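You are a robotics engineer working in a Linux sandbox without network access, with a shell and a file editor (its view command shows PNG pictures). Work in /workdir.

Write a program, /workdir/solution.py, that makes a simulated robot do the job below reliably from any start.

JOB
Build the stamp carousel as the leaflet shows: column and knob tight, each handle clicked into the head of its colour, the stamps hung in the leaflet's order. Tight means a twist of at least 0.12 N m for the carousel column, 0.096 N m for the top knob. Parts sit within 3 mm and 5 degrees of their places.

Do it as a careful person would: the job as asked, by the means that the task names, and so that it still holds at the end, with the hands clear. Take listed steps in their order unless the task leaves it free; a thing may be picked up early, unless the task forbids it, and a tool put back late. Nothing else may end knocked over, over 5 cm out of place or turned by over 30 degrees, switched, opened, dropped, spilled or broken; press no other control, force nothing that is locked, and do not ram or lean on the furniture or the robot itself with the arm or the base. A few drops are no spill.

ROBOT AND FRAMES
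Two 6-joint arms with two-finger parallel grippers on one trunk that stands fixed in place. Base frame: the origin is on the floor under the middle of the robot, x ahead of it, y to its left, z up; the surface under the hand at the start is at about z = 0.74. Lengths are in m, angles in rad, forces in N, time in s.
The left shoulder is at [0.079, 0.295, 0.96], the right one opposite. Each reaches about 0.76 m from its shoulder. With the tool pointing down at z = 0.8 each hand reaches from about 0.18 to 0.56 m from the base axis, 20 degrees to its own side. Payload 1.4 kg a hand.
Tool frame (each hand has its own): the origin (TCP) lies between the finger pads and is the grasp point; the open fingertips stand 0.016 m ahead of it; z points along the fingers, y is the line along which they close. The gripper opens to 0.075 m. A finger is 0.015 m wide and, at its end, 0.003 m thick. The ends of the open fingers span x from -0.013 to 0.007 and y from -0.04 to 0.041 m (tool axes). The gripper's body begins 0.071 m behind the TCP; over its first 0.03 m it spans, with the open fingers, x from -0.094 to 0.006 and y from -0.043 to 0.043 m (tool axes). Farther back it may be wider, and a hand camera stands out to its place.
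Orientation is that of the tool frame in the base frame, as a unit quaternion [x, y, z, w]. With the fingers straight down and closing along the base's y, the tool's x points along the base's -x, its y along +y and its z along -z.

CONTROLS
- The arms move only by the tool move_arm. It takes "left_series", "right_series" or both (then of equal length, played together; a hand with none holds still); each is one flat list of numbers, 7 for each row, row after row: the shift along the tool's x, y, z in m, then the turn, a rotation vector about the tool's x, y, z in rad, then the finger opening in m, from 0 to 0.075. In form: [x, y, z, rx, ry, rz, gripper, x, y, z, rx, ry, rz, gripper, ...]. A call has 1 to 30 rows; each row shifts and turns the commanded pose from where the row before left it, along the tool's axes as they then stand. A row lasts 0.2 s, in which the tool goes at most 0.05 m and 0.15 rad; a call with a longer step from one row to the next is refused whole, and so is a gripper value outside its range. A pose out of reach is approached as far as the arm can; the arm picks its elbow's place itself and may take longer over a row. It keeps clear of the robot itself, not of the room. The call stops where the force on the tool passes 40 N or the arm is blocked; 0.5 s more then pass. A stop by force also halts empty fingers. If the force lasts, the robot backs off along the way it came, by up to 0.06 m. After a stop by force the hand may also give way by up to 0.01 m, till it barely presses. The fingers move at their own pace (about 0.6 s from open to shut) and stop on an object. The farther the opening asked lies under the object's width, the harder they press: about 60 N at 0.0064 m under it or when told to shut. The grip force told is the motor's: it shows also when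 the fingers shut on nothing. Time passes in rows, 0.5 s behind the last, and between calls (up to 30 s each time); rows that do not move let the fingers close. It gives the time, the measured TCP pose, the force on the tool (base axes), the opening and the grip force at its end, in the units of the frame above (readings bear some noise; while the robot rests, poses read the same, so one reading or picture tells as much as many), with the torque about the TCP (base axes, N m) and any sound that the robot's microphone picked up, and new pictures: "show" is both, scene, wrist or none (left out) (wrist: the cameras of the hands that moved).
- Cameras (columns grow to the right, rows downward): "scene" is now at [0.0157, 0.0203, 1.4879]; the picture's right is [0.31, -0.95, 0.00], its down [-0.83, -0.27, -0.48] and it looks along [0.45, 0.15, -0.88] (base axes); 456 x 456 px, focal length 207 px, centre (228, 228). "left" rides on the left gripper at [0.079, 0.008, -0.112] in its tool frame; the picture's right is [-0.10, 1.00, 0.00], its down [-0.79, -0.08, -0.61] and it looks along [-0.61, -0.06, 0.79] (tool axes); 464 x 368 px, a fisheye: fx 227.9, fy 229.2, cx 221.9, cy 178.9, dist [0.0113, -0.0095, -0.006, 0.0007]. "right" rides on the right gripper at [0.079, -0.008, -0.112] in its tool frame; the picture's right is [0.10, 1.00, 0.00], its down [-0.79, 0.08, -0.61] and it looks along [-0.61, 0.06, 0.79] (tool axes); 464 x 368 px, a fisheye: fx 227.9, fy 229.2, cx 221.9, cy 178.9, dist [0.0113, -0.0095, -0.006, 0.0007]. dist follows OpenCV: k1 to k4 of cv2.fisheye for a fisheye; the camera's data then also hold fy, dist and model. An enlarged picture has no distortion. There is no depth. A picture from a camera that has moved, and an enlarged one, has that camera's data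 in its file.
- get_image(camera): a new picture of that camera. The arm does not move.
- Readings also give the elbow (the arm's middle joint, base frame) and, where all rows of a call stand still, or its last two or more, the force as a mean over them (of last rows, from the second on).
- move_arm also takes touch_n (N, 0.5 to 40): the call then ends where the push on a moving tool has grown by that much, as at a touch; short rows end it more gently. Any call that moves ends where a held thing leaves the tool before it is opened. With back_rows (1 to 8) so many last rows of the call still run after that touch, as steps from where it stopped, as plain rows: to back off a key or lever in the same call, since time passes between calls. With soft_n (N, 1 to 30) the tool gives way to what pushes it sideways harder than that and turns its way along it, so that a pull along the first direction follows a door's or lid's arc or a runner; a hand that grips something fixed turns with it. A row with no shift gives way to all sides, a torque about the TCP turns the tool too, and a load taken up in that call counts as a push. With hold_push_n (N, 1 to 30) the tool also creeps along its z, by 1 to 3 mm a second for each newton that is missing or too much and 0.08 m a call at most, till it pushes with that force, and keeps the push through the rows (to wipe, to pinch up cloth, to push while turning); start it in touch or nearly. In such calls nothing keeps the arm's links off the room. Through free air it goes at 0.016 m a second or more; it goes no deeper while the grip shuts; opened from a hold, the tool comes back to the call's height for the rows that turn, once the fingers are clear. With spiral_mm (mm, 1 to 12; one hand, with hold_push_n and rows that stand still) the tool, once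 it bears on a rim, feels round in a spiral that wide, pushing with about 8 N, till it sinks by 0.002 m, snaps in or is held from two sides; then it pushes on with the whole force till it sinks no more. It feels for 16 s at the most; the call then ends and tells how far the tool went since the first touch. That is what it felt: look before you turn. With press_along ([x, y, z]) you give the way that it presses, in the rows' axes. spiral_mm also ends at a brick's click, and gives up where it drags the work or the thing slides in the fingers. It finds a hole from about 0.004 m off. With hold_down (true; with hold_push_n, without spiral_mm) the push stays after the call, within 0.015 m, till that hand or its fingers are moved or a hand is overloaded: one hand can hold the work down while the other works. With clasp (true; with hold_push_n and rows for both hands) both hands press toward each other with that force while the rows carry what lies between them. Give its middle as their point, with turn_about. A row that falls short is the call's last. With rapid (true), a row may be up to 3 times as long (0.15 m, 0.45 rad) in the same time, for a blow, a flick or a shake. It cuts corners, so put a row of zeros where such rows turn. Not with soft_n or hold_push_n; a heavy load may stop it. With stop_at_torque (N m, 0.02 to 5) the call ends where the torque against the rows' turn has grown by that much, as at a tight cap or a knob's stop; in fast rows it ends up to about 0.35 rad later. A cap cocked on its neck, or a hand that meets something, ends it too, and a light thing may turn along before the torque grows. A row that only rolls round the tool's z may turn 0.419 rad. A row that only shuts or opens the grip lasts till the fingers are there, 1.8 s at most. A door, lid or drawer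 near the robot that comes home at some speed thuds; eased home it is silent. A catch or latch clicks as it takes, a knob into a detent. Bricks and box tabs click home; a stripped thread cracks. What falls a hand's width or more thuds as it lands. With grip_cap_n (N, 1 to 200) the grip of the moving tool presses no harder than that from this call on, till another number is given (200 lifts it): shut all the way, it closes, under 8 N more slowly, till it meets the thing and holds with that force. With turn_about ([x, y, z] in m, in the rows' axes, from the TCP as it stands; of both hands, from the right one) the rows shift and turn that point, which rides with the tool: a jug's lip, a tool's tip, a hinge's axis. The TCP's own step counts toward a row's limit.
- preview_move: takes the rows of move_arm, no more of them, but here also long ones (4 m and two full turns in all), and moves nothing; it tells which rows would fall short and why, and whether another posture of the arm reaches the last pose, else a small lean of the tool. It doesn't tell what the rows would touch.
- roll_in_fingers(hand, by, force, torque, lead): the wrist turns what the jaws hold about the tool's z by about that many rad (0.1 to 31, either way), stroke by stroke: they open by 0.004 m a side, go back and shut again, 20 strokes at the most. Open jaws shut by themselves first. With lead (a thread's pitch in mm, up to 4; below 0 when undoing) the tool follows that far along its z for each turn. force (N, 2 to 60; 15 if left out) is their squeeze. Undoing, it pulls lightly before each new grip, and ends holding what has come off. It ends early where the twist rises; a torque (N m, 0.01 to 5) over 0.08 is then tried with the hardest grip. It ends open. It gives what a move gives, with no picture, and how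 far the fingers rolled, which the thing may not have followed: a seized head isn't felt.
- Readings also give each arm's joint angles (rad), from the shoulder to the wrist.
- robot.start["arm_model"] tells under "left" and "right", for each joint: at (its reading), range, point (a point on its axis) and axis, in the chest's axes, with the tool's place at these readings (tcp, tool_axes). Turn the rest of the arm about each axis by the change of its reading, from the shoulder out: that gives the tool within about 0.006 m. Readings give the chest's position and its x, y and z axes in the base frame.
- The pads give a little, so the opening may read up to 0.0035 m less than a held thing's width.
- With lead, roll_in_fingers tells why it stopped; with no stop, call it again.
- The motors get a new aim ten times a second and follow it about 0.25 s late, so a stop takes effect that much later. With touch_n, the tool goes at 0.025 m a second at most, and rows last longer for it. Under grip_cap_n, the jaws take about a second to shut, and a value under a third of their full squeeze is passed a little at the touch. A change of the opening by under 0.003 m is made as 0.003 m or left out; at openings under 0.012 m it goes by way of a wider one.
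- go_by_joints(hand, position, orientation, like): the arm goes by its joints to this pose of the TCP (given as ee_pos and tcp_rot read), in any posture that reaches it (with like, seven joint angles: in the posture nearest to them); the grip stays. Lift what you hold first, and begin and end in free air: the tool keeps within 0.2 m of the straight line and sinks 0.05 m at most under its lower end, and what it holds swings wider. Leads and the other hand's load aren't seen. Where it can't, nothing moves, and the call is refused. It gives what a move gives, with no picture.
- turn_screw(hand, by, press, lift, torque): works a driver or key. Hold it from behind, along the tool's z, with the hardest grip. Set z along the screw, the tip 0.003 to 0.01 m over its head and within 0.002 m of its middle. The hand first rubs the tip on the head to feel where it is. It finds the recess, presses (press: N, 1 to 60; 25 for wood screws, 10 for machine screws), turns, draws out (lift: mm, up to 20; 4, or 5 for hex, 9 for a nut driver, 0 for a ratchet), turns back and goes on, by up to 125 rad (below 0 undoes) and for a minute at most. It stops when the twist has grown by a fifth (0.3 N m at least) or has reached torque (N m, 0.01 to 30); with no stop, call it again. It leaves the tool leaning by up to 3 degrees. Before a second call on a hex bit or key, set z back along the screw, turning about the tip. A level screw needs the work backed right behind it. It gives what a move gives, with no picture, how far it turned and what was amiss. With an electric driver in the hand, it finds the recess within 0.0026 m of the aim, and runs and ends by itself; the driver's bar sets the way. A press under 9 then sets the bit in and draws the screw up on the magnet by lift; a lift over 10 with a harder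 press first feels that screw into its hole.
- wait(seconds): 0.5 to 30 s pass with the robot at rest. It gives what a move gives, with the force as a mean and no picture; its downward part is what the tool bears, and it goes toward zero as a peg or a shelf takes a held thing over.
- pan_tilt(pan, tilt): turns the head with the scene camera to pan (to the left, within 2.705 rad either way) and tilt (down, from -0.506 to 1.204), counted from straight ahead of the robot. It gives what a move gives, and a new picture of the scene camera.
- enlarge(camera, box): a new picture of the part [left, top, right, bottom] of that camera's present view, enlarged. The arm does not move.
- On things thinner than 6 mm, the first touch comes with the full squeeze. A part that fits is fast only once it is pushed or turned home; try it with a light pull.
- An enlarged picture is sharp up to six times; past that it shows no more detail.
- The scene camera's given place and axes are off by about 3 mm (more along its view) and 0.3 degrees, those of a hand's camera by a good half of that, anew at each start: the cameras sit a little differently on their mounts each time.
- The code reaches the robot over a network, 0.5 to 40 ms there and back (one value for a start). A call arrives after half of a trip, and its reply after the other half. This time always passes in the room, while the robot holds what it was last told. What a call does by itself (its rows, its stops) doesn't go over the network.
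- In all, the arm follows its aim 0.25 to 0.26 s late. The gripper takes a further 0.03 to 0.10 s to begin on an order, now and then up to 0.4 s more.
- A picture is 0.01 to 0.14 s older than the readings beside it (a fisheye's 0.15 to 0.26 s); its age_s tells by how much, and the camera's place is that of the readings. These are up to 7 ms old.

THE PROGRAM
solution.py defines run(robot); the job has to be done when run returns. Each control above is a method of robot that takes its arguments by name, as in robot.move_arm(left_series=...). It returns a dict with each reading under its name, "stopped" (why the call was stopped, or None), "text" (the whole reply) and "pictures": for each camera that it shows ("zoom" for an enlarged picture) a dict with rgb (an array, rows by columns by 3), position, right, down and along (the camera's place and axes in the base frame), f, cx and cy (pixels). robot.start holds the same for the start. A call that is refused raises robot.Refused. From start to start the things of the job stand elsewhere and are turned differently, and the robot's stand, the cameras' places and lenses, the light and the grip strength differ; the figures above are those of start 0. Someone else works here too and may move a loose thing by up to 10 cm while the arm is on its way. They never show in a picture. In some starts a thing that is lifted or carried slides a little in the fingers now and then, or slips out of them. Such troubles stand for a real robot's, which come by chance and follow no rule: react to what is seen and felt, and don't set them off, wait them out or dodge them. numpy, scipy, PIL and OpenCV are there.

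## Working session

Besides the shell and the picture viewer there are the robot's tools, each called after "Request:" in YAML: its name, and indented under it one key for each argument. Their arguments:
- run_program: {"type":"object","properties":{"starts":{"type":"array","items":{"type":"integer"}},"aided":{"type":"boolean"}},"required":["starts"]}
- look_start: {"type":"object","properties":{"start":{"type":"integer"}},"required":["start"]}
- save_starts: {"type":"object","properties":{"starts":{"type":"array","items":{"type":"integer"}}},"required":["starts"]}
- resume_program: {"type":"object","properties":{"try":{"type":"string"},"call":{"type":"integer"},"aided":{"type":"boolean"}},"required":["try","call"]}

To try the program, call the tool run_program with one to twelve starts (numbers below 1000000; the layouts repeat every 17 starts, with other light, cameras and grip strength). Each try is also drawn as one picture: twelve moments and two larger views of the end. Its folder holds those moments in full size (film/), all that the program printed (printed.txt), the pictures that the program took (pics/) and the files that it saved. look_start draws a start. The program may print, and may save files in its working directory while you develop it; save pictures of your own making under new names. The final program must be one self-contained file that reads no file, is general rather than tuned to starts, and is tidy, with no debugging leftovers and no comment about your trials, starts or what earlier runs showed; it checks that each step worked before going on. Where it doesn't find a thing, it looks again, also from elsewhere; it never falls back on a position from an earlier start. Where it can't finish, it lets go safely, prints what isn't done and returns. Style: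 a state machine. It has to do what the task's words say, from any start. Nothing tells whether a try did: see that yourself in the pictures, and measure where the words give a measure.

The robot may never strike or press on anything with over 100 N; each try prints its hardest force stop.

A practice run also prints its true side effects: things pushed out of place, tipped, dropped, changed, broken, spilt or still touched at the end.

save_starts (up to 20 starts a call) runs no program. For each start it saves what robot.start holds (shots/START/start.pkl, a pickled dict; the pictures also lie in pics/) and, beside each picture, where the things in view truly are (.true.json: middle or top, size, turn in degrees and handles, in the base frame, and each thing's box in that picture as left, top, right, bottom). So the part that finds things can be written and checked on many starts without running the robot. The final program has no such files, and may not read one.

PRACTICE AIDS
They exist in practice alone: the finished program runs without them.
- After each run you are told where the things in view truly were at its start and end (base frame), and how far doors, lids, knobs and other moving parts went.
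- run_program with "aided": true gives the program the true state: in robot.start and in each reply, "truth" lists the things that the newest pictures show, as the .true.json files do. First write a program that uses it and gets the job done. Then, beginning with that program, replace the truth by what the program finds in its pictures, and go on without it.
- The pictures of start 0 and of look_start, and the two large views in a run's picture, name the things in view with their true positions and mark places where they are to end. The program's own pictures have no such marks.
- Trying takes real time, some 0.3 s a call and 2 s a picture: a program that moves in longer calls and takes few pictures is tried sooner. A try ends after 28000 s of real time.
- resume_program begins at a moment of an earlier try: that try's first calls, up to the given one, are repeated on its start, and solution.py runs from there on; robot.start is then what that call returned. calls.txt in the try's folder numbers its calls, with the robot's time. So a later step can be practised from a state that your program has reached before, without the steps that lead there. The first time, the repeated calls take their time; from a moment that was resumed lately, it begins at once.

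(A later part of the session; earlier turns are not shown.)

Request:
run_program:
  starts: [69,72,73,74,75,76,77,78,79,80,81,82]

```text
start 69: the program ran to its end; ended at 2247 s after 1207 calls; force stops 0; side effects: none; picture: runs/063_start69/film.png
truly, at the start (base frame, m): carousel foot middle [0.51, -0.04, 0.757], turned 93.0 degrees; stamp wheel middle [0.518, 0.316, 0.752], turned 177.0 degrees; brass collar middle [0.428, 0.088, 0.745], turned 137.0 degrees; stamp head middle [0.318, -0.199, 0.752], turned 176.0 degrees; stamp head middle [0.393, -0.025, 0.752], turned -3.0 degrees; stamp head middle [0.417, -0.193, 0.752], turned -134.0 degrees; stamp head middle [0.358, -0.126, 0.752], turned -45.0 degrees; stamp head middle [0.413, -0.122, 0.752], turned 12.0 degrees; stamp head middle [0.428, -0.358, 0.752], turned 51.0 degrees; carousel column middle [0.355, 0.236, 0.751], turned -179.0 degrees; top knob middle [0.452, 0.186, 0.754], turned -18.0 degrees; stamp handle middle [0.357, -0.284, 0.752], turned -165.0 degrees; stamp handle middle [0.599, 0.133, 0.752], turned -155.0 degrees; stamp handle middle [0.515, 0.109, 0.752], turned -27.0 degrees; stamp handle middle [0.725, -0.24, 0.752], turned 107.0 degrees; stamp handle middle [0.547, -0.315, 0.752], turned -177.0 degrees
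truly, at the end (base frame, m): carousel foot middle [0.379, 0.244, 0.757], turned 86.0 degrees; stamp wheel middle [0.379, 0.243, 0.869], turned 158.0 degrees; brass collar middle [0.379, 0.244, 0.887], turned -138.0 degrees; stamp head middle [0.325, 0.265, 0.819], turned 13.0 degrees; stamp head middle [0.334, 0.206, 0.819], turned 80.0 degrees; carousel column middle [0.379, 0.244, 0.833], turned -169.0 degrees; top knob middle [0.379, 0.244, 0.907], turned -78.0 degrees; stamp handle middle [0.435, 0.222, 0.853], turned 147.0 degrees; stamp handle middle [0.427, 0.28, 0.853], turned -15.0 degrees; stamp handle middle [0.372, 0.3, 0.853], turned 126.0 degrees; stamp handle middle [0.325, 0.265, 0.853], turned 153.0 degrees; stamp handle middle [0.334, 0.206, 0.853], turned 156.0 degrees; stamp handle middle [0.388, 0.186, 0.853], turned -175.0 degrees; care tray middle [0.46, 0.57, 0.755], turned -90.0 degrees; handle block middle [0.55, -0.208, 0.748], turned -89.0 degrees
[1207] The stamp carousel is built.
calls 1207 robot 2247 s real 3098 s

start 72: the program ran to its end; ended at 2005 s after 1033 calls; force stops 0; side effects: none; picture: runs/063_start72/film.png
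truly, at the start (base frame, m): carousel foot middle [0.387, 0.126, 0.757], turned -2.0 degrees; stamp wheel middle [0.299, 0.315, 0.752], turned 163.0 degrees; brass collar middle [0.258, 0.153, 0.745], turned 158.0 degrees; stamp head middle [0.671, -0.225, 0.752], turned 176.0 degrees; stamp head middle [0.35, -0.127, 0.752], turned 40.0 degrees; stamp head middle [0.426, -0.242, 0.752], turned 107.0 degrees; stamp head middle [0.478, 0.027, 0.752], turned -60.0 degrees; stamp head middle [0.212, 0.028, 0.752], turned -135.0 degrees; stamp head middle [0.274, -0.081, 0.752], turned 103.0 degrees; carousel column middle [0.453, 0.272, 0.751], turned -21.0 degrees; top knob middle [0.244, 0.1, 0.754], turned -51.0 degrees; stamp handle middle [0.275, 0.003, 0.752], turned -171.0 degrees; stamp handle middle [0.268, -0.212, 0.752], turned -129.0 degrees; stamp handle middle [0.332, 0.025, 0.752], turned 174.0 degrees; stamp handle middle [0.397, 0.025, 0.752], turned 149.0 degrees; stamp handle middle [0.493, -0.248, 0.752], turned -80.0 degrees
truly, at the end (base frame, m): carousel foot middle [0.391, 0.195, 0.757], turned -4.0 degrees; stamp wheel middle [0.391, 0.194, 0.869], turned 99.0 degrees; brass collar middle [0.391, 0.194, 0.887], turned -152.0 degrees; stamp head middle [0.401, 0.137, 0.819], turned 111.0 degrees; top knob middle [0.391, 0.195, 0.907], turned 98.0 degrees; stamp handle middle [0.446, 0.174, 0.853], turned 130.0 degrees; stamp handle middle [0.437, 0.231, 0.853], turned -31.0 degrees; stamp handle middle [0.382, 0.252, 0.853], turned -147.0 degrees; stamp handle middle [0.338, 0.216, 0.853], turned -161.0 degrees; stamp handle middle [0.344, 0.158, 0.853], turned -112.0 degrees; stamp handle middle [0.401, 0.137, 0.853], turned 116.0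 degrees; care tray middle [0.36, 0.67, 0.755], turned -90.0 degrees
[1033] The stamp carousel is built.
calls 1033 robot 2005 s real 2830 s

start 73: the program ran to its end; ended at 2136 s after 1133 calls; force stops 0; side effects: none; picture: runs/063_start73/film.png
truly, at the start (base frame, m): carousel foot middle [0.43, 0.06, 0.757], turned -90.0 degrees; stamp wheel middle [0.499, 0.358, 0.752], turned 92.0 degrees; brass collar middle [0.489, -0.031, 0.745], turned 43.0 degrees; stamp head middle [0.275, -0.259, 0.752], turned 141.0 degrees; stamp head middle [0.398, -0.137, 0.752], turned 76.0 degrees; stamp head middle [0.341, 0.028, 0.752], turned -116.0 degrees; stamp head middle [0.394, -0.283, 0.752], turned 13.0 degrees; stamp head middle [0.399, -0.048, 0.752], turned 156.0 degrees; stamp head middle [0.34, -0.17, 0.752], turned -71.0 degrees; carousel column middle [0.34, 0.243, 0.751], turned -170.0 degrees; top knob middle [0.535, 0.038, 0.754], turned 142.0 degrees; stamp handle middle [0.273, 0.115, 0.752], turned 165.0 degrees; stamp handle middle [0.55, 0.181, 0.752], turned -38.0 degrees; stamp handle middle [0.471, 0.206, 0.752], turned -86.0 degrees; stamp handle middle [0.55, -0.039, 0.752], turned 176.0 degrees; stamp handle middle [0.702, -0.242, 0.752], turned 119.0 degrees
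truly, at the end (base frame, m): carousel foot middle [0.357, 0.291, 0.757], turned -106.0 degrees; stamp wheel middle [0.357, 0.29, 0.869], turned 150.0 degrees; brass collar middle [0.357, 0.29, 0.887], turned 83.0 degrees; stamp head middle [0.307, 0.261, 0.819], turned -122.0 degrees; stamp head middle [0.357, 0.232, 0.819], turned -73.0 degrees; top knob middle [0.357, 0.291, 0.907], turned -117.0 degrees; stamp handle middle [0.407, 0.261, 0.853], turned -130.0 degrees; stamp handle middle [0.408, 0.319, 0.853], turned -123.0 degrees; stamp handle middle [0.358, 0.35, 0.853], turned -156.0 degrees; stamp handle middle [0.307, 0.319, 0.853], turned -180.0 degrees; stamp handle middle [0.307, 0.261, 0.853], turned 170.0 degrees; stamp handle middle [0.357, 0.232, 0.853], turned 111.0 degrees; care tray middle [0.41, 0.62, 0.755], turned -90.0 degrees; handle block middle [0.5, -0.16, 0.748], turned -90.0 degrees
[1133] The stamp carousel is built.
calls 1133 robot 2136 s real 2978 s

start 74: the program ran to its end; ended at 1926 s after 1040 calls; force stops 0; side effects: none; picture: runs/063_start74/film.png
truly, at the start (base frame, m): carousel foot middle [0.527, 0.201, 0.757], turned -79.0 degrees; stamp wheel middle [0.398, 0.403, 0.752], turned -144.0 degrees; brass collar middle [0.469, 0.018, 0.745], turned 163.0 degrees; stamp head middle [0.318, -0.091, 0.752], turned 168.0 degrees; stamp head middle [0.369, -0.183, 0.752], turned -163.0 degrees; stamp head middle [0.412, 0.251, 0.752], turned 98.0 degrees; stamp head middle [0.614, -0.188, 0.752], turned 108.0 degrees; stamp head middle [0.375, -0.068, 0.752], turned 123.0 degrees; stamp head middle [0.445, 0.076, 0.752], turned 151.0 degrees; carousel column middle [0.323, 0.113, 0.751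], turned -176.0 degrees; top knob middle [0.549, 0.367, 0.754], turned 134.0 degrees; stamp handle middle [0.444, -0.157, 0.752], turned -13.0 degrees; stamp handle middle [0.524, -0.187, 0.752], turned 47.0 degrees; stamp handle middle [0.592, 0.025, 0.778], turned -90.0 degrees; stamp handle middle [0.319, -0.005, 0.752], turned 124.0 degrees; stamp handle middle [0.708, -0.103, 0.752], turned -102.0 degrees
truly, at the end (base frame, m): carousel foot middle [0.398, 0.246, 0.757], turned -83.0 degrees; stamp wheel middle [0.397, 0.246, 0.869], turned -170.0 degrees; brass collar middle [0.398, 0.246, 0.887], turned -175.0 degrees; stamp head middle [0.339, 0.236, 0.819], turned 158.0 degrees; stamp head middle [0.377, 0.192, 0.819], turned 115.0 degrees; stamp head middle [0.434, 0.202, 0.819], turned 160.0 degrees; top knob middle [0.398, 0.246, 0.907], turned 135.0 degrees; stamp handle middle [0.455, 0.256, 0.853], turned -25.0 degrees; stamp handle middle [0.418, 0.302, 0.853], turned -97.0 degrees; stamp handle middle [0.359, 0.291, 0.853], turned -78.0 degrees; stamp handle middle [0.339, 0.236, 0.853], turned -162.0 degrees; stamp handle middle [0.377, 0.192, 0.853], turned -55.0 degrees; stamp handle middle [0.434, 0.202, 0.853], turned -116.0 degrees; care tray middle [0.46, 0.72, 0.755], turned -90.0 degrees
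[1040] The stamp carousel is built.
calls 1040 robot 1926 s real 2701 s

start 75: the program ran to its end; ended at 2050 s after 1109 calls; force stops 0; side effects: none; picture: runs/063_start75/film.png
truly, at the start (base frame, m): carousel foot middle [0.478, 0.188, 0.757], turned -87.0 degrees; stamp wheel middle [0.453, 0.444, 0.752], turned -84.0 degrees; brass collar middle [0.515, 0.08, 0.745], turned 138.0 degrees; stamp head middle [0.381, 0.165, 0.752], turned 2.0 degrees; stamp head middle [0.405, -0.105, 0.752], turned -45.0 degrees; stamp head middle [0.607, 0.151, 0.752], turned 61.0 degrees; stamp head middle [0.435, -0.18, 0.752], turned -169.0 degrees; stamp head middle [0.389, 0.068, 0.752], turned 139.0 degrees; carousel column middle [0.343, 0.352, 0.751], turned -20.0 degrees; top knob middle [0.327, 0.401, 0.754], turned -102.0 degrees; stamp handle middle [0.433, -0.026, 0.752], turned -56.0 degrees; stamp handle middle [0.344, -0.042, 0.752], turned -151.0 degrees; stamp handle middle [0.583, 0.067, 0.752], turned 170.0 degrees; stamp handle middle [0.545, 0.297, 0.752], turned 132.0 degrees; stamp handle middle [0.37, -0.174, 0.752], turned 46.0 degrees; stamp handle middle [0.681, -0.109, 0.752], turned 17.0 degrees
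truly, at the end (base frame, m): carousel foot middle [0.42, 0.267, 0.757], turned -90.0 degrees; stamp wheel middle [0.42, 0.266, 0.869], turned -112.0 degrees; brass collar middle [0.42, 0.266, 0.887], turned 166.0 degrees; stamp head middle [0.362, 0.259, 0.819], turned -70.0 degrees; stamp head middle [0.398, 0.211, 0.819], turned -42.0 degrees; stamp head middle [0.456, 0.22, 0.819], turned 156.0 degrees; top knob middle [0.42, 0.267, 0.907], turned 154.0 degrees; stamp handle middle [0.478, 0.274, 0.853], turned -90.0 degrees; stamp handle middle [0.443, 0.321, 0.853], turned 1.0 degrees; stamp handle middle [0.384, 0.311, 0.853], turned 157.0 degrees; stamp handle middle [0.362, 0.259, 0.853], turned -141.0 degrees; stamp handle middle [0.398, 0.211, 0.853], turned 120.0 degrees; stamp handle middle [0.456, 0.22, 0.853], turned -19.0 degrees; care tray middle [0.46, 0.72, 0.755], turned -90.0 degrees
[1109] The stamp carousel is built.
calls 1109 robot 2049 s real 2816 s

start 76: the program ran to its end; ended at 2141 s after 1122 calls; force stops 0; side effects: none; picture: runs/063_start76/film.png
truly, at the start (base frame, m): carousel foot middle [0.496, 0.145, 0.757], turned 86.0 degrees; stamp wheel middle [0.439, 0.347, 0.752], turned 61.0 degrees; brass collar middle [0.313, 0.012, 0.745], turned -18.0 degrees; stamp head middle [0.463, 0.017, 0.752], turned -175.0 degrees; stamp head middle [0.312, 0.2, 0.752], turned 164.0 degrees; stamp head middle [0.333, -0.178, 0.752], turned -82.0 degrees; stamp head middle [0.71, -0.163, 0.752], turned -47.0 degrees; stamp head middle [0.651, -0.225, 0.752], turned 119.0 degrees; stamp head middle [0.285, -0.047, 0.752], turned 137.0 degrees; carousel column middle [0.519, 0.023, 0.751], turned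 -46.0 degrees; top knob middle [0.377, 0.19, 0.754], turned 101.0 degrees; stamp handle middle [0.374, 0.081, 0.752], turned -115.0 degrees; stamp handle middle [0.399, -0.111, 0.752], turned -105.0 degrees; stamp handle middle [0.397, -0.236, 0.752], turned -153.0 degrees; stamp handle middle [0.263, 0.125, 0.752], turned 50.0 degrees; stamp handle middle [0.401, -0.008, 0.752], turned 58.0 degrees
truly, at the end (base frame, m): carousel foot middle [0.387, 0.203, 0.757], turned 83.0 degrees; stamp wheel middle [0.387, 0.202, 0.869], turned 39.0 degrees; brass collar middle [0.387, 0.203, 0.887], turned 73.0 degrees; stamp head middle [0.341, 0.166, 0.819], turned 163.0 degrees; stamp head middle [0.396, 0.145, 0.819], turned 158.0 degrees; top knob middle [0.387, 0.203, 0.907], turned 99.0 degrees; stamp handle middle [0.442, 0.182, 0.853], turned -171.0 degrees; stamp handle middle [0.432, 0.239, 0.853], turned -126.0 degrees; stamp handle middle [0.377, 0.26, 0.853], turned 74.0 degrees; stamp handle middle [0.333, 0.223, 0.853], turned -125.0 degrees; stamp handle middle [0.341, 0.166, 0.853], turned -152.0 degrees; stamp handle middle [0.396, 0.145, 0.853], turned -24.0 degrees; care tray middle [0.41, 0.67, 0.755], turned -90.0 degrees
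[1122] The stamp carousel is built.
calls 1122 robot 2141 s real 3038 s

start 77: the program ran to its end; ended at 2080 s after 1128 calls; force stops 0; side effects: none; picture: runs/063_start77/film.png
truly, at the start (base frame, m): carousel foot middle [0.48, 0.16, 0.757], turned -90.0 degrees; stamp wheel middle [0.43, 0.455, 0.752], turned -109.0 degrees; brass collar middle [0.623, 0.199, 0.745], turned -78.0 degrees; stamp head middle [0.429, -0.11, 0.752], turned -50.0 degrees; stamp head middle [0.654, -0.18, 0.752], turned -69.0 degrees; stamp head middle [0.351, 0.101, 0.752], turned 79.0 degrees; stamp head middle [0.575, 0.064, 0.752], turned 114.0 degrees; stamp head middle [0.423, -0.005, 0.752], turned 177.0 degrees; stamp head middle [0.588, -0.194, 0.752], turned 22.0 degrees; carousel column middle [0.464, 0.046, 0.751], turned -99.0 degrees; top knob middle [0.514, 0.281, 0.754], turned 45.0 degrees; stamp handle middle [0.392, 0.271, 0.752], turned 133.0 degrees; stamp handle middle [0.338, -0.078, 0.752], turned -108.0 degrees; stamp handle middle [0.6, 0.136, 0.752], turned -148.0 degrees; stamp handle middle [0.352, 0.012, 0.752], turned -106.0 degrees; stamp handle middle [0.703, -0.092, 0.752], turned -11.0 degrees
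truly, at the end (base frame, m): carousel foot middle [0.411, 0.262, 0.757], turned -97.0 degrees; stamp wheel middle [0.411, 0.262, 0.869], turned -134.0 degrees; brass collar middle [0.41, 0.262, 0.887], turned -103.0 degrees; stamp head middle [0.354, 0.275, 0.819], turned 161.0 degrees; stamp head middle [0.371, 0.219, 0.819], turned -129.0 degrees; top knob middle [0.411, 0.262, 0.907], turned 120.0 degrees; stamp handle middle [0.467, 0.248, 0.853], turned -153.0 degrees; stamp handle middle [0.452, 0.303, 0.853], turned -162.0 degrees; stamp handle middle [0.395, 0.318, 0.853], turned 21.0 degrees; stamp handle middle [0.354, 0.275, 0.853], turned -68.0 degrees; stamp handle middle [0.371, 0.219, 0.853], turned -79.0 degrees; stamp handle middle [0.427, 0.205, 0.853], turned -84.0 degrees; care tray middle [0.46, 0.72, 0.755], turned -90.0 degrees
[1128] The stamp carousel is built.
calls 1128 robot 2080 s real 2926 s

start 78: the program ran to its end; ended at 1997 s after 1072 calls; force stops 0; side effects: none; picture: runs/063_start78/film.png
truly, at the start (base frame, m): carousel foot middle [0.461, 0.191, 0.757], turned 31.0 degrees; stamp wheel middle [0.455, 0.457, 0.752], turned -107.0 degrees; brass collar middle [0.283, 0.335, 0.745], turned -109.0 degrees; stamp head middle [0.336, -0.186, 0.752], turned -170.0 degrees; stamp head middle [0.409, -0.164, 0.752], turned -114.0 degrees; stamp head middle [0.515, 0.081, 0.752], turned -104.0 degrees; stamp head middle [0.381, -0.106, 0.752], turned 29.0 degrees; stamp head middle [0.412, -0.002, 0.752], turned 80.0 degrees; stamp head middle [0.408, 0.055, 0.752], turned 89.0 degrees; carousel column middle [0.467, 0.313, 0.751], turned -41.0 degrees; top knob middle [0.333, 0.299, 0.754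], turned -168.0 degrees; stamp handle middle [0.256, 0.162, 0.748], turned -142.0 degrees; stamp handle middle [0.636, -0.215, 0.752], turned -164.0 degrees; stamp handle middle [0.695, -0.094, 0.752], turned -89.0 degrees; stamp handle middle [0.335, 0.16, 0.752], turned 126.0 degrees; stamp handle middle [0.339, -0.009, 0.752], turned -103.0 degrees
truly, at the end (base frame, m): carousel foot middle [0.437, 0.282, 0.757], turned 31.0 degrees; stamp wheel middle [0.437, 0.282, 0.869], turned -132.0 degrees; brass collar middle [0.437, 0.282, 0.887], turned 128.0 degrees; stamp head middle [0.381, 0.294, 0.819], turned 90.0 degrees; stamp head middle [0.398, 0.239, 0.819], turned -24.0 degrees; stamp head middle [0.455, 0.227, 0.819], turned 87.0 degrees; top knob middle [0.437, 0.282, 0.907], turned 86.0 degrees; stamp handle middle [0.495, 0.27, 0.853], turned 149.0 degrees; stamp handle middle [0.476, 0.325, 0.853], turned -160.0 degrees; stamp handle middle [0.419, 0.338, 0.853], turned -25.0 degrees; stamp handle middle [0.381, 0.294, 0.853], turned 151.0 degrees; stamp handle middle [0.398, 0.239, 0.853], turned 58.0 degrees; stamp handle middle [0.455, 0.227, 0.853], turned -88.0 degrees; care tray middle [0.41, 0.72, 0.755], turned -90.0 degrees
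[55] Setback: the knob is not where it was
[1072] The stamp carousel is built.
calls 1072 robot 1997 s real 2790 s

start 79: the program ran to its end; ended at 2046 s after 1084 calls; force stops 0; side effects: none; picture: runs/063_start79/film.png
truly, at the start (base frame, m): carousel foot middle [0.378, 0.133, 0.757], turned -89.0 degrees; stamp wheel middle [0.361, 0.317, 0.752], turned -3.0 degrees; brass collar middle [0.221, 0.2, 0.745], turned 26.0 degrees; stamp head middle [0.351, -0.122, 0.752], turned -68.0 degrees; stamp head middle [0.387, -0.234, 0.752], turned -105.0 degrees; stamp head middle [0.497, 0.101, 0.752], turned 81.0 degrees; stamp head middle [0.266, 0.064, 0.752], turned 142.0 degrees; stamp head middle [0.256, -0.127, 0.752], turned -107.0 degrees; stamp head middle [0.276, 0.131, 0.752], turned 42.0 degrees; carousel column middle [0.504, 0.175, 0.751], turned 57.0 degrees; top knob middle [0.242, 0.253, 0.754], turned -81.0 degrees; stamp handle middle [0.491, 0.033, 0.752], turned 41.0 degrees; stamp handle middle [0.623, -0.186, 0.752], turned -24.0 degrees; stamp handle middle [0.504, -0.24, 0.752], turned 6.0 degrees; stamp handle middle [0.388, 0.017, 0.752], turned -157.0 degrees; stamp handle middle [0.322, -0.208, 0.752], turned -139.0 degrees
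truly, at the end (base frame, m): carousel foot middle [0.411, 0.178, 0.757], turned -95.0 degrees; stamp wheel middle [0.411, 0.178, 0.869], turned -40.0 degrees; brass collar middle [0.411, 0.177, 0.887], turned -53.0 degrees; stamp head middle [0.358, 0.158, 0.819], turned -38.0 degrees; stamp head middle [0.402, 0.12, 0.819], turned 24.0 degrees; top knob middle [0.411, 0.178, 0.907], turned -109.0 degrees; stamp handle middle [0.458, 0.14, 0.853], turned 119.0 degrees; stamp handle middle [0.465, 0.198, 0.853], turned 136.0 degrees; stamp handle middle [0.421, 0.236, 0.853], turned -165.0 degrees; stamp handle middle [0.367, 0.214, 0.853], turned 10.0 degrees; stamp handle middle [0.358, 0.158, 0.853], turned -54.0 degrees; stamp handle middle [0.402, 0.12, 0.853], turned -79.0 degrees; care tray middle [0.36, 0.67, 0.755], turned -90.0 degrees
[1084] The stamp carousel is built.
calls 1084 robot 2046 s real 2845 s

start 80: the program ran to its end; ended at 1576 s after 865 calls; force stops 0; side effects: none; picture: runs/063_start80/film.png
truly, at the start (base frame, m): carousel foot middle [0.43, 0.11, 0.757], turned -90.0 degrees; stamp wheel middle [0.389, 0.388, 0.752], turned 26.0 degrees; brass collar middle [0.384, 0.201, 0.745], turned 13.0 degrees; stamp head middle [0.349, -0.075, 0.752], turned -8.0 degrees; stamp head middle [0.322, -0.026, 0.752], turned -87.0 degrees; stamp head middle [0.334, -0.153, 0.752], turned -174.0 degrees; stamp head middle [0.402, -0.151, 0.752], turned 65.0 degrees; stamp head middle [0.399, -0.24, 0.752], turned 133.0 degrees; stamp head middle [0.613, -0.116, 0.752], turned -11.0 degrees; carousel column middle [0.511, 0.204, 0.751], turned -105.0 degrees; top knob middle [0.294, 0.242, 0.754], turned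 -58.0 degrees; stamp handle middle [0.571, 0.183, 0.752], turned -180.0 degrees; stamp handle middle [0.469, -0.235, 0.752], turned 30.0 degrees; stamp handle middle [0.578, 0.1, 0.752], turned -111.0 degrees; stamp handle middle [0.461, 0.025, 0.752], turned 9.0 degrees; stamp handle middle [0.311, -0.23, 0.752], turned -70.0 degrees
truly, at the end (base frame, m): carousel foot middle [0.358, 0.238, 0.757], turned -92.0 degrees; stamp wheel middle [0.358, 0.238, 0.87], turned 25.0 degrees; brass collar middle [0.358, 0.238, 0.887], turned 59.0 degrees; stamp head middle [0.21, -0.108, 0.061], turned 79.0 degrees; stamp head middle [0.402, -0.151, 0.752], turned 65.0 degrees; stamp head middle [0.399, -0.24, 0.752], turned 133.0 degrees; stamp head middle [0.613, -0.116, 0.752], turned -11.0 degrees; top knob middle [0.358, 0.238, 0.907], turned -43.0 degrees; stamp handle middle [0.405, 0.205, 0.851], turned 41.0 degrees; stamp handle middle [0.411, 0.262, 0.851], turned -177.0 degrees; stamp handle middle [0.177, -0.101, 0.06], turned -103.0 degrees; stamp handle middle [0.461, 0.025, 0.752], turned 9.0 degrees; stamp handle middle [0.311, -0.23, 0.752], turned -70.0 degrees; stamp handle middle [0.554, 0.052, 0.752], turned 84.0 degrees; care tray middle [0.41, 0.67, 0.755], turned -90.0 degrees
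[340] Setback: the left arm stopped: stopped in row 8 (left hand): the held thing left the tool; the commanded pose is now the measured one
[797] Setback: the left arm stopped: stopped in row 12 (left hand): the held thing left the tool; the commanded pose is now the measured one
[811] Setback: the yellow stamp is nowhere to be seen
[820] Setback: the yellow stamp is nowhere to be seen
[829] Setback: the yellow stamp is nowhere to be seen
[838] Setback: the yellow stamp is nowhere to be seen
[847] Setback: the yellow stamp is nowhere to be seen
[856] Setback: the yellow stamp is nowhere to be seen
[865] Not done: yellow stamp, green stamp, blue stamp, purple stamp
calls 865 robot 1575 s real 2267 s

start 81: the program ran to its end; ended at 677 s after 343 calls; force stops 2, the hardest at 40 N; side effects: none; picture: runs/063_start81/film.png
truly, at the start (base frame, m): carousel foot middle [0.487, 0.153, 0.757], turned -94.0 degrees; stamp wheel middle [0.546, 0.343, 0.752], turned -113.0 degrees; brass collar middle [0.342, 0.159, 0.745], turned 30.0 degrees; stamp head middle [0.375, -0.035, 0.752], turned 130.0 degrees; stamp head middle [0.592, 0.106, 0.752], turned -159.0 degrees; stamp head middle [0.529, 0.036, 0.752], turned -96.0 degrees; stamp head middle [0.37, 0.023, 0.752], turned -171.0 degrees; stamp head middle [0.348, -0.136, 0.752], turned -47.0 degrees; carousel column middle [0.338, 0.237, 0.749], turned 97.0 degrees; top knob middle [0.614, 0.023, 0.754], turned -52.0 degrees; stamp handle middle [0.517, -0.241, 0.752], turned -86.0 degrees; stamp handle middle [0.452, -0.049, 0.752], turned 58.0 degrees; stamp handle middle [0.452, 0.043, 0.752], turned 112.0 degrees; stamp handle middle [0.414, -0.226, 0.752], turned -149.0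 degrees; stamp handle middle [0.436, -0.151, 0.752], turned 14.0 degrees; stamp handle middle [0.609, 0.183, 0.752], turned -157.0 degrees
truly, at the end (base frame, m): carousel foot middle [0.392, 0.274, 0.757], turned 101.0 degrees; stamp wheel middle [0.558, 0.336, 0.752], turned -105.0 degrees; brass collar middle [0.342, 0.159, 0.745], turned 30.0 degrees; stamp head middle [0.375, -0.035, 0.752], turned 130.0 degrees; stamp head middle [0.698, -0.196, 0.752], turned -114.0 degrees; stamp head middle [0.592, 0.106, 0.752], turned -159.0 degrees; stamp head middle [0.529, 0.036, 0.752], turned -96.0 degrees; stamp head middle [0.37, 0.023, 0.752], turned -171.0 degrees; stamp head middle [0.348, -0.136, 0.752], turned -47.0 degrees; carousel column middle [0.392, 0.274, 0.833], turned 32.0 degrees; top knob middle [0.614, 0.023, 0.754], turned -52.0 degrees; stamp handle middle [0.517, -0.241, 0.752], turned -86.0 degrees; stamp handle middle [0.452, -0.049, 0.752], turned 58.0 degrees; stamp handle middle [0.446, 0.041, 0.752], turned -173.0 degrees; stamp handle middle [0.414, -0.226, 0.752], turned -149.0 degrees; stamp handle middle [0.436, -0.151, 0.752], turned 14.0 degrees
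[238] Setback: the column is no longer between the fingers
[268] Setback: the left arm did not get to where it was sent
[283] Setback: the left arm stopped: stopped in row 14 (left hand): the force on the tool passed its limit at 40 N (the readings are from after the stop); the commanded pose is now the measured one
[302] Setback: the left arm stopped: stopped in row 2 (left hand): the held thing left the tool; the commanded pose is now the measured one
[306] Setback: the left arm stopped: stopped in row 5 (left hand): the held thing left the tool; the commanded pose is now the measured one
[319] Setback: the left arm stopped: stopped in row 18 (left hand): the force on the tool passed its limit at 40 N (the readings are from after the stop); the commanded pose is now the measured one
[332] Setback: the left arm did not get to where it was sent
[343] Not done: column, wheel, collar, knob, red stamp, orange stamp, yellow stamp, green stamp, blue stamp, purple stamp
calls 343 robot 677 s real 1005 s

start 82: the program ran to its end; ended at 2071 s after 1101 calls; force stops 0; side effects: none; picture: runs/063_start82/film.png
truly, at the start (base frame, m): carousel foot middle [0.527, 0.073, 0.757], turned 14.0 degrees; stamp wheel middle [0.439, 0.349, 0.752], turned 172.0 degrees; brass collar middle [0.546, 0.215, 0.745], turned -139.0 degrees; stamp head middle [0.397, 0.026, 0.752], turned 113.0 degrees; stamp head middle [0.389, -0.075, 0.752], turned 126.0 degrees; stamp head middle [0.411, -0.226, 0.752], turned 105.0 degrees; stamp head middle [0.715, -0.217, 0.752], turned -167.0 degrees; stamp head middle [0.31, -0.091, 0.752], turned -16.0 degrees; stamp head middle [0.415, -0.163, 0.752], turned -5.0 degrees; carousel column middle [0.398,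 0.174, 0.751], turned 174.0 degrees; top knob middle [0.292, 0.089, 0.754], turned 142.0 degrees; stamp handle middle [0.337, 0.021, 0.752], turned 152.0 degrees; stamp handle middle [0.254, -0.178, 0.747], turned -148.0 degrees; stamp handle middle [0.475, -0.312, 0.752], turned -136.0 degrees; stamp handle middle [0.361, -0.171, 0.752], turned -89.0 degrees; stamp handle middle [0.63, -0.27, 0.752], turned 3.0 degrees
truly, at the end (base frame, m): carousel foot middle [0.411, 0.194, 0.757], turned 3.0 degrees; stamp wheel middle [0.411, 0.194, 0.869], turned 144.0 degrees; stamp head middle [0.365, 0.229, 0.819], turned -165.0 degrees; stamp head middle [0.357, 0.171, 0.819], turned 50.0 degrees; stamp head middle [0.405, 0.137, 0.819], turned -22.0 degrees; carousel column middle [0.411, 0.194, 0.833], turned -32.0 degrees; top knob middle [0.411, 0.194, 0.907], turned -103.0 degrees; stamp handle middle [0.458, 0.159, 0.853], turned -126.0 degrees; stamp handle middle [0.464, 0.216, 0.853], turned -175.0 degrees; stamp handle middle [0.418, 0.253, 0.853], turned -168.0 degrees; stamp handle middle [0.365, 0.229, 0.853], turned -138.0 degrees; stamp handle middle [0.357, 0.171, 0.853], turned 142.0 degrees; stamp handle middle [0.405, 0.137, 0.853], turned 135.0 degrees; care tray middle [0.41, 0.62, 0.755], turned -90.0 degrees; handle block middle [0.5, -0.16, 0.748], turned -90.0 degrees
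[242] Setback: the left arm stopped: stopped in row 6 (left hand): the held thing left the tool; the commanded pose is now the measured one
[586] Setback: the orange handle has slid in the fingers
[1101] The stamp carousel is built.
calls 1101 robot 2071 s real 2917 s
```

```bash
cd /workdir/runs/063_start81; awk -F'[][]' '$2+0>=120' log.txt | cut -c1-170 | head -190
```

```text
  [124] lower 30.3 (1.0,) -> [ 2.1  0.8 33.4] [-6.1 -2.5] from [ 0.3  0.1 35.4] [ 9.2 -4.9]
  [125] lower 39.3 () -> [-0.6  0.6 40.2] [ 2.3 -0.1] from [ 2.1  1.  33.4] [-6.1 -2.5]
  [132] lower 30.3 (1.0,) -> [ 0.5  0.1 31.3] [ 3.6 -1.5] from [-2.3 -1.6 33.6] [17.5 -1.2]
  [133] lower 24.0 (3.0,) -> [-0.8  1.1 26.7] [ 6.1 -1.7] from [ 0.5  0.1 31.3] [ 3.6 -1.5]
  [134] twist -1.85 -> 0.08 Nm [-0.2 -1.1 26.7] open 17.2
== [134] TIGHTEN ['column']  robot 279 s, real 521 s
  [137] twist 1.85 -> 0.02 Nm [-0.2  1.  26.1] open 30.0
  [138] lower 26.7 () -> [ 0.2 -0.2 26.2] [ 3.3 -0.2] from [ 1.   0.  26.1] [ 3.9 -1.5]
  [140] twist 0.90 -> 0.03 Nm [-2.4 -0.1 26.9] open 17.2
  [141] twist 0.00 -> 0.05 Nm [-2.6  0.8 26.2] open 17.2
  [142] twist -0.90 -> 0.10 Nm [-1.2  1.9 26.3] open 17.2
  [143] twist -1.85 -> 0.03 Nm [ 0.2  0.8 26.1] open 17.2
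  [146] twist 1.85 -> -0.00 Nm [-0.3  0.4 25.5] open 30.0
  [147] lower 26.1 () -> [-4.1 -0.6 25.6] [12.6  3.4] from [ 0.4  0.2 25.5] [1.  0.5]
  [149] twist 0.90 -> 0.09 Nm [-1.5  0.9 26.1] open 17.2
  [150] twist 0.00 -> 0.04 Nm [-1.5  1.5 25.8] open 17.2
  [151] twist -0.90 -> 0.04 Nm [-0.8  1.4 25.6] open 17.2
  [152] twist -1.85 -> 0.03 Nm [-0.3  0.3 25.5] open 17.2
  [155] twist 1.85 -> -0.00 Nm [ 0.9  0.1 24.3] open 30.0
  [156] lower 25.5 () -> [ 1.6  0.4 25.3] [-1.  2.] from [ 0.  -0.9 24.3] [3.2 1.3]
  [158] twist 0.90 -> 0.04 Nm [-2.5  0.5 25.4] open 17.2
  [159] twist 0.00 -> 0.05 Nm [-2.   1.7 25.1] open 17.2
  [160] twist -0.90 -> 0.11 Nm [-1.2  1.4 24.9] open 17.2
  [161] twist -1.85 -> 0.04 Nm [-0.2  0.7 24.9] open 17.2
  [164] twist 1.85 -> -0.00 Nm [-0.3  0.2 24.5] open 30.0
  [165] lower 24.9 () -> [-0.2 -0.1 24.5] [1.9 0.7] from [ 0.2  0.2 24.5] [2.2 0.6]
  [167] twist 0.90 -> 0.03 Nm [-2.7  0.8 24.9] open 17.2
  [168] twist 0.00 -> 0.05 Nm [-2.5  1.  24.7] open 17.2
  [169] twist -0.90 -> 0.07 Nm [-1.3  1.3 24.6] open 17.2
  [170] twist -1.85 -> 0.04 Nm [-0.3  0.6 24.4] open 17.2
  [173] twist 1.85 -> 0.02 Nm [-0.3  1.1 24.4] open 30.0
  [174] lower 24.4 () -> [-0.1  0.8 24.4] [ 2.6 -0.6] from [ 1.1  0.1 24.4] [ 3.  -0.3]
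  [176] twist 0.90 -> 0.05 Nm [-3.1  0.4 24. ] open 17.2
  [177] twist 0.00 -> 0.05 Nm [-2.5  1.4 23.9] open 17.2
  [178] twist -0.90 -> 0.06 Nm [-1.7  1.7 23.8] open 17.2
  [179] twist -1.85 -> 0.09 Nm [-0.7  0.1 23.5] open 17.2
  [182] twist 1.85 -> -0.00 Nm [-0.6 -0.1 23.4] open 30.0
  [183] lower 23.5 () -> [-0.7 -0.1 23.4] [5.1 5. ] from [ 0.   0.6 23.4] [5.1 5. ]
  [185] twist 0.90 -> 0.03 Nm [-3.2  0.1 23.4] open 17.2
  [186] twist 0.00 -> 0.04 Nm [-3.   1.7 23.1] open 17.2
  [187] twist -0.90 -> 0.08 Nm [-2.4  2.1 23.1] open 17.2
  [188] twist -1.85 -> 0.08 Nm [-1.   0.6 22.6] open 17.2
  [191] twist 1.85 -> 0.02 Nm [-0.6  1.  22.4] open 30.0
  [192] lower 22.6 () -> [-0.5  0.8 22.5] [6.5 3.8] from [ 1.1  0.4 22.4] [6.7 3.7]
  [194] twist 0.90 -> 0.03 Nm [-3.1 -0.  22.8] open 17.2
  [195] twist 0.00 -> 0.41 Nm [-2.   0.3 22.5] open 16.8
  [197] twist -1.00 -> -0.01 Nm [-1.8  0.4 23.2] open 30.0
  [198] lower 22.5 () -> [-1.9  0.7 21.7] [9.7 3.4] from [-1.3 -1.3 23.2] [12.2  6.9]
  [200] twist -1.30 -> 0.38 Nm [-0.6 -1.1 22.5] open 17.2
  [202] twist 0.20 -> 0.04 Nm [-2.5 -1.5 21.3] open 30.0
  [203] lower 22.5 () -> [-1.4 -0.6 22.3] [9.8 2.9] from [-2.6 -1.4 21.3] [14.3  3.8]
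  [205] twist -0.10 -> 0.31 Nm [-1.2  0.7 22.7] open 17.2
  [207] twist 1.40 -> 0.07 Nm [-2.1 -0.3 21.9] open 30.0
  [208] lower 22.7 () -> [-2.1  0.2 21.9] [9.5 6.7] from [-0.6  2.1 21.9] [9.2 7.2]
  [210] twist 1.10 -> 0.12 Nm [-3.   3.6 22.7] open 17.2
  [212] twist 1.85 -> 0.08 Nm [-1.4  0.7 21.7] open 30.0
  [213] lower 22.7 () -> [-0.9  0.5 22.9] [8.5 7.2] from [ 1.2  1.  21.7] [11.2  7. ]
  [215] twist 0.90 -> 0.22 Nm [-4.4  5.  22.6] open 17.2
  [217] twist -1.00 -> 0.03 Nm [-1.6  0.5 22.7] open 30.0
  [218] lower 22.6 () -> [-1.7  0.9 22.7] [11.8 -0.5] from [-1.4 -0.9 22.7] [11.6 -0.7]
  [220] twist -1.30 -> 0.32 Nm [ 1.7  4.8 22.2] open 17.2
  [222] twist 0.20 -> 0.08 Nm [ 0.6  4.9 22.1] open 30.0
  [223] lower 22.2 () -> [ 0.8  5.1 22.2] [ 3.6 -9.7] from [ 1.1  4.8 22.1] [ 4.4 -9.5]
  [225] twist -0.10 -> 0.01 Nm [ 2.6 10.6 22.2] open 17.2
  [227] twist 1.85 -> 0.10 Nm [-1.6  1.5 23.6] open 30.0
  [228] lower 22.2 () -> [-1.2  0.8 22.6] [7.9 4. ] from [ 1.9  1.1 23.6] [9.6 3.9]
  [230] twist 0.90 -> 0.10 Nm [ 2.9  8.1 21.8] open 16.8
  [231] twist 0.00 -> 0.02 Nm [11.6 16.  21.6] open 17.2
  [232] twist -0.90 -> 0.08 Nm [ 39.3 -10.7  22.2] open 17.2
  [233] twist -1.85 -> 0.06 Nm [  6.  -47.3  22.7] open 17.2
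  [236] twist 1.85 -> 0.00 Nm [-2.   1.2 23.3] open 30.0
  [237] lower 22.7 () -> [-1.5  1.2 23.3] [12.1  6.6] from [ 1.6  1.7 23.3] [13.2  6.3]
!! [238] Setback: the column is no longer between the fingers
== [238] RECOVER ['column']  robot 518 s, real 792 s
== [241] LOOK ['column']  robot 524 s, real 796 s
  [252] confirm moved wheel [11.7 -6.5  0.   4.8]
  [252] sought foot: (array([395.6, 276.8, 740. ]), 'tilt 0', 'moved 43.0')
  [252] sought column: None
  [254] locate(0) 0.90 [ 0.4  0.6  0.5  0.5 -2.6 -0.8]
  [257] sought column: None
  [261] locate(0) 0.93 [ 0.1  0.2 -0.1  0.5  0.4 -0.6]
  [262] sought column: (array([ 351. , -275.4,  751.6]), 'tilt 94', None)
== [262] SLIDE_FOOT ['column']  robot 567 s, real 865 s
  [262] take foot left grip 0 lean 0 merit -0.68 at [395.6 276.8 740. ]
  [266] locate(0) 0.76 [ 0.5 -0.1  0.8  0.3 -2.3 -0.6]
  [266] sight foot 0.74 [ 1.  -3.1  0.   0. ]
  [268] took: opening 17.2 (width 7.8)
!! [268] Setback: the left arm did not get to where it was sent
== [268] RECOVER ['column']  robot 590 s, real 886 s
== [270] LOOK ['column']  robot 593 s, real 890 s
  [281] sought column: (array([ 306.1, -222.2,  751.6]), 'tilt 94', 'moved 187.8')
== [281] SLIDE_FOOT ['column']  robot 598 s, real 911 s
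  [281] take foot left grip 0 lean 0 merit -0.71 at [395.4 275.5 740. ]
  [282] STOPPED: stopped in row 14 (left hand): the force on the tool passed its limit at 40 N (the readings are from after the stop); the commanded pose is now the measu
  [283] took: opening 17.2 (width 7.8)
!! [283] Setback: the left arm stopped: stopped in row 14 (left hand): the force on the tool passed its limit at 40 N (the readings are from after the stop); the commande
== [283] RECOVER ['column']  robot 614 s, real 922 s
== [283] LOOK ['column']  robot 614 s, real 922 s
== [294] SLIDE_FOOT ['column']  robot 619 s, real 932 s
  [294] take foot left grip 0 lean -5 merit -0.98 at [395.4 275.5 740. ]
  [296] locate(0) 0.85 [ 0.6  0.7 -1.3 -2.7 -3.5  0.9]
  [296] sight foot 0.93 [ 0.  -0.1  0.  -0. ]
  [301] STOPPED: stopped in row 2 (left hand): the held thing left the tool; the commanded pose is now the measured one
  [302] took: opening 17.9 (width 7.8)
!! [302] Setback: the left arm stopped: stopped in row 2 (left hand): the held thing left the tool; the commanded pose is now the measured one
== [302] RECOVER ['column']  robot 635 s, real 950 s
== [304] LOOK ['column']  robot 638 s, real 953 s
  [305] STOPPED: stopped in row 5 (left hand): the held thing left the tool; the commanded pose is now the measured one
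!! [306] Setback: the left arm stopped: stopped in row 5 (left hand): the held thing left the tool; the commanded pose is now the measured one
== [306] RECOVER ['column']  robot 640 s, real 956 s
== [306] LOOK ['column']  robot 640 s, real 956 s
== [317] SLIDE_FOOT ['column']  robot 645 s, real 966 s
  [317] take foot left grip 0 lean -10 merit -1.01 at [395.4 275.4 740. ]
  [318] STOPPED: stopped in row 18 (left hand): the force on the tool passed its limit at 40 N (the readings are from after the stop); the commanded pose is now the measu
  [319] took: opening 17.5 (width 7.8)
!! [319] Setback: the left arm stopped: stopped in row 18 (left hand): the force on the tool passed its limit at 40 N (the readings are from after the stop); the commande
== [319] RECOVER ['column']  robot 653 s, real 972 s
== [319] LOOK ['column']  robot 653 s, real 972 s
== [330] SLIDE_FOOT ['column']  robot 660 s, real 984 s
  [330] take foot left grip 0 lean -10 merit -1.07 at [395.4 275.4 740. ]
  [332] took: opening 17.9 (width 7.8)
!! [332] Setback: the left arm did not get to where it was sent
== [332] RECOVER ['column']  robot 670 s, real 992 s
== [332] LOOK ['column']  robot 670 s, real 992 s
  [343] confirm moved column [  1.2   0.    0.  -40. ]
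!! [343] Not done: column, wheel, collar, knob, red stamp, orange stamp, yellow stamp, green stamp, blue stamp, purple stamp
```

```bash
cd /workdir/runs/063_start80; awk -F'[][]' '$2+0>=735 && $2+0<=812' log.txt | cut -c1-170 | head -100; awk '$1>=780 && $1<=802' moves.txt | cut -c1-200
```

```text
  [746] sight foot 0.86 [-0.  0. -0.  0.]
  [746] wheel tilt 56 stamps [-0.4  0.6  0. ] [ 1.1 -0.6  0.1]
  [746] confirm moved yellow handle [ 1.6  0.1  0.  -0.9]
== [746] JOIN ['yellow stamp']  robot 1438 s, real 2037 s
  [746] take yellow handle left grip 0 lean 53 merit -0.36 at [359.   13.2 753.6]
  [749] locate(0) 0.97 [-1.5  0.9  0.3 -2.9  0.8 -1.1]
  [749] sight yellow handle 0.96 [-0.5 -0.1 -0.  -1.8]
  [752] settle(2) [ 0.6  0.8 -0.5 -3.6  1.1 -0.5]
  [753] settle(0) [ 0.2  0.2 -0.1 -1.8  3.6  3.3]
  [754] took: opening 25.3 (width 26.0)
  [758] locate(0) 0.90 [ 1.1  0.5  0.2 -0.6 -1.8  2.6]
  [759] hold 0.87 [ 0.7 -0.1 -0.   0.5  0.2 -0.7]
  [759] sight yellow head 0.87 [ 0.2 -0.1 -0.  -0. ]
  [760] lower 28.7 () -> [ 0.6 -0.5 29.9] [-2.4 -0.7] from [-1.3  0.4 29. ] [ 1.1 -1.7]
  [764] lower 19.7 (1.0,) -> [ 1.1 -3.1 24.1] [-5.9  8.3] from [ 0.9 -0.2 23.5] [ 0.4 -3.3]
  [765] lower 28.7 () -> [-1.1  1.  26.4] [ 3.6 -4.9] from [ 3.3  0.2 24.1] [-5.9  8.3]
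  [768] lower 19.7 (1.0,) -> [-2.1  3.3 15.4] [  5.6 -11.8] from [-1.3 -0.3 23.4] [ 5.1 -6.9]
  [769] lower 14.7 (1.0,) -> [-1.6  2.8 15.1] [  7.3 -10.7] from [-3.7 -1.1 15.4] [  5.6 -11.8]
== [772] LOOK ['yellow stamp']  robot 1496 s, real 2105 s
  [783] sight foot 0.87 [-0.  0. -0.  0.]
  [783] wheel tilt 56 stamps [-0.3  0.6  0. ] [ 1.1 -0.7  0.1]
  [783] confirm moved yellow head [-2.5  3.1 -0.  -0. ]
  [783] confirm moved yellow handle [-2.5  3.   0.  -0. ]
== [783] PRESS ['yellow stamp']  robot 1504 s, real 2123 s
  [783] take yellow handle left grip 0 lean 20 merit -0.51 at [ 330.4 -150.3  806.7]
  [785] locate(0) 0.90 [ 0.1 -0.   0.6 -2.3 -2.   1.2]
  [785] sight yellow handle 0.88 [ 0.1 -0.  -0.  -0. ]
  [787] settle(1) [ 0.4  0.  -0.3 -1.4  1.3  3. ]
  [791] settle(3) [ 0.3 -0.2  0.8 -7.2  0.1 10.4]
  [792] took: opening 25.3 (width 26.0)
  [793] lower 13.7 (8,) -> [ 0.8 -0.9 16.3] [-2.9  4.5] from [ 0.3 -0.5 15.2] [2.8 1.7]
  [794] heard: snap
  [794] lower 13.7 (14,) -> [ 1.6 -1.7 16.1] [-5.6  7.9] from [ 1.2  0.3 16.3] [-2.9  4.5]
== [794] HANG ['yellow stamp']  robot 1528 s, real 2148 s
  [796] heard: thud
  [796] STOPPED: stopped in row 12 (left hand): the held thing left the tool; the commanded pose is now the measured one
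!! [797] Setback: the left arm stopped: stopped in row 12 (left hand): the held thing left the tool; the commanded pose is now the measured one
== [797] RECOVER ['yellow stamp']  robot 1540 s, real 2170 s
== [800] LOOK ['yellow stamp']  robot 1545 s, real 2175 s
  [811] sight foot 0.89 [-0. -0. -0.  0.]
  [811] wheel tilt 56 stamps [-0.3  0.6  0. ] [ 1.1 -0.7  0.1]
  [811] sought yellow stamp: None
!! [811] Setback: the yellow stamp is nowhere to be seen
== [811] RECOVER ['yellow stamp']  robot 1552 s, real 2192 s
== [811] LOOK ['yellow stamp']  robot 1552 s, real 2192 s
784 l 1513.0 rows 23 a [-1.0, 0.9, 1.03, 0.87, -0.03, -0.03] short [-0.1 -5.2 11.5 -4.1  2.  -2.4] pull [ 2.2 -9.3  6.6 -3.2  3.8  0.8] 
786 l 1516.3 rows 5 a [-1.01, 0.96, 1.02, 0.82, -0.03, -0.03] short [-0.1 -0.7  4.7  1.8  1.4 -0.6] pull [ 2.2 -5.5  0.4  1.8  3.5  2.2] 
787 l 1517.7 rows 1 a [-1.0, 0.96, 1.02, 0.82, -0.03, -0.03] short [-0.6  0.   0.9 -0.5 -0.3 -1.2] pull [ 1.8 -4.9 -3.  -0.2  2.2  1.7] 
788 l 1519.8 rows 5 a [-1.01, 1.01, 1.0, 0.79, -0.02, -0.03] short [-0.2  4.7 -2.4  7.6 -0.1  1.3] pull [ 2.1 -0.6 -6.1  6.9  2.3  3.8] 
789 l 1521.2 rows 1 a [-1.01, 1.01, 1.0, 0.79, -0.03, -0.03] short [-0.6  0.3  5.1  0.6  0.4  0.5] pull [ 1.8 -4.7  1.1  0.8  2.7  3.1] 
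790 l 1522.5 rows 1 a [-1.01, 1.01, 1.01, 0.79, -0.02, -0.02] short [ 0.9 -0.2 -5.  -0.2 -2.7  1.1] pull [ 3.  -5.2 -7.6  0.1  0.5  3.8] 
791 l 1523.9 rows 1 a [-1.01, 1.01, 1.01, 0.79, -0.02, -0.02] short [-0.9  2.5 -2.3  2.5  2.2 -1.2] pull [ 1.5 -2.6 -6.   2.5  4.   2.1] 
793 l 1526.4 rows 1 a [-1.01, 1.0, 1.01, 0.78, -0.02, -0.02] short [ 0.1  4.3  0.9 -0.1  0.7  2.7] pull [ 2.3 50.  25.6 26.3  5.   4.5] [-0. -0. -8.]
794 l 1527.9 rows 2 a [-1.01, 1.0, 1.01, 0.78, -0.02, -0.02] short [-0.4  5.1 -2.   6.5 -0.2  0.8] pull [ 1.9 88.9 44.4 51.3  5.9  2.6] [ -0.  -0. -14.]
795 l 1530.8 rows 5 a [-1.0, 0.99, 0.97, 0.85, -0.03, -0.02] short [-2.5 -3.9 -5.1 -3.4  5.5 -1.7] pull [ 0.5 -8.6 -8.8 -2.7  6.7  1.3] 
798 l 1541.1 rows 1 a [-0.84, 0.76, 1.07, 1.07, 0.07, 0.1] short [ 0.5 -0.7  1.1 -1.2  0.5  0.4] pull [ 2.6 -5.1 -2.8 -0.7  3.5  3. ] 
800 l 1545.2 rows 8 a [-0.84, 0.72, 0.96, 1.22, 0.07, 0.11] short [ -2.5  -6.7  16.6 -10.9   2.5  -1.7] pull [  0.4 -10.7  12.   -9.    5.2   1.3] 
801 l 1550.2 rows 19 a [0.55, -0.1, 1.74, 1.35, 0.0, 0.0] short [ 1.2  1.   6.2 -4.1 -4.8 -0.8] pull [ 3.3 -1.   2.2 -3.  -1.   2. ] 
```

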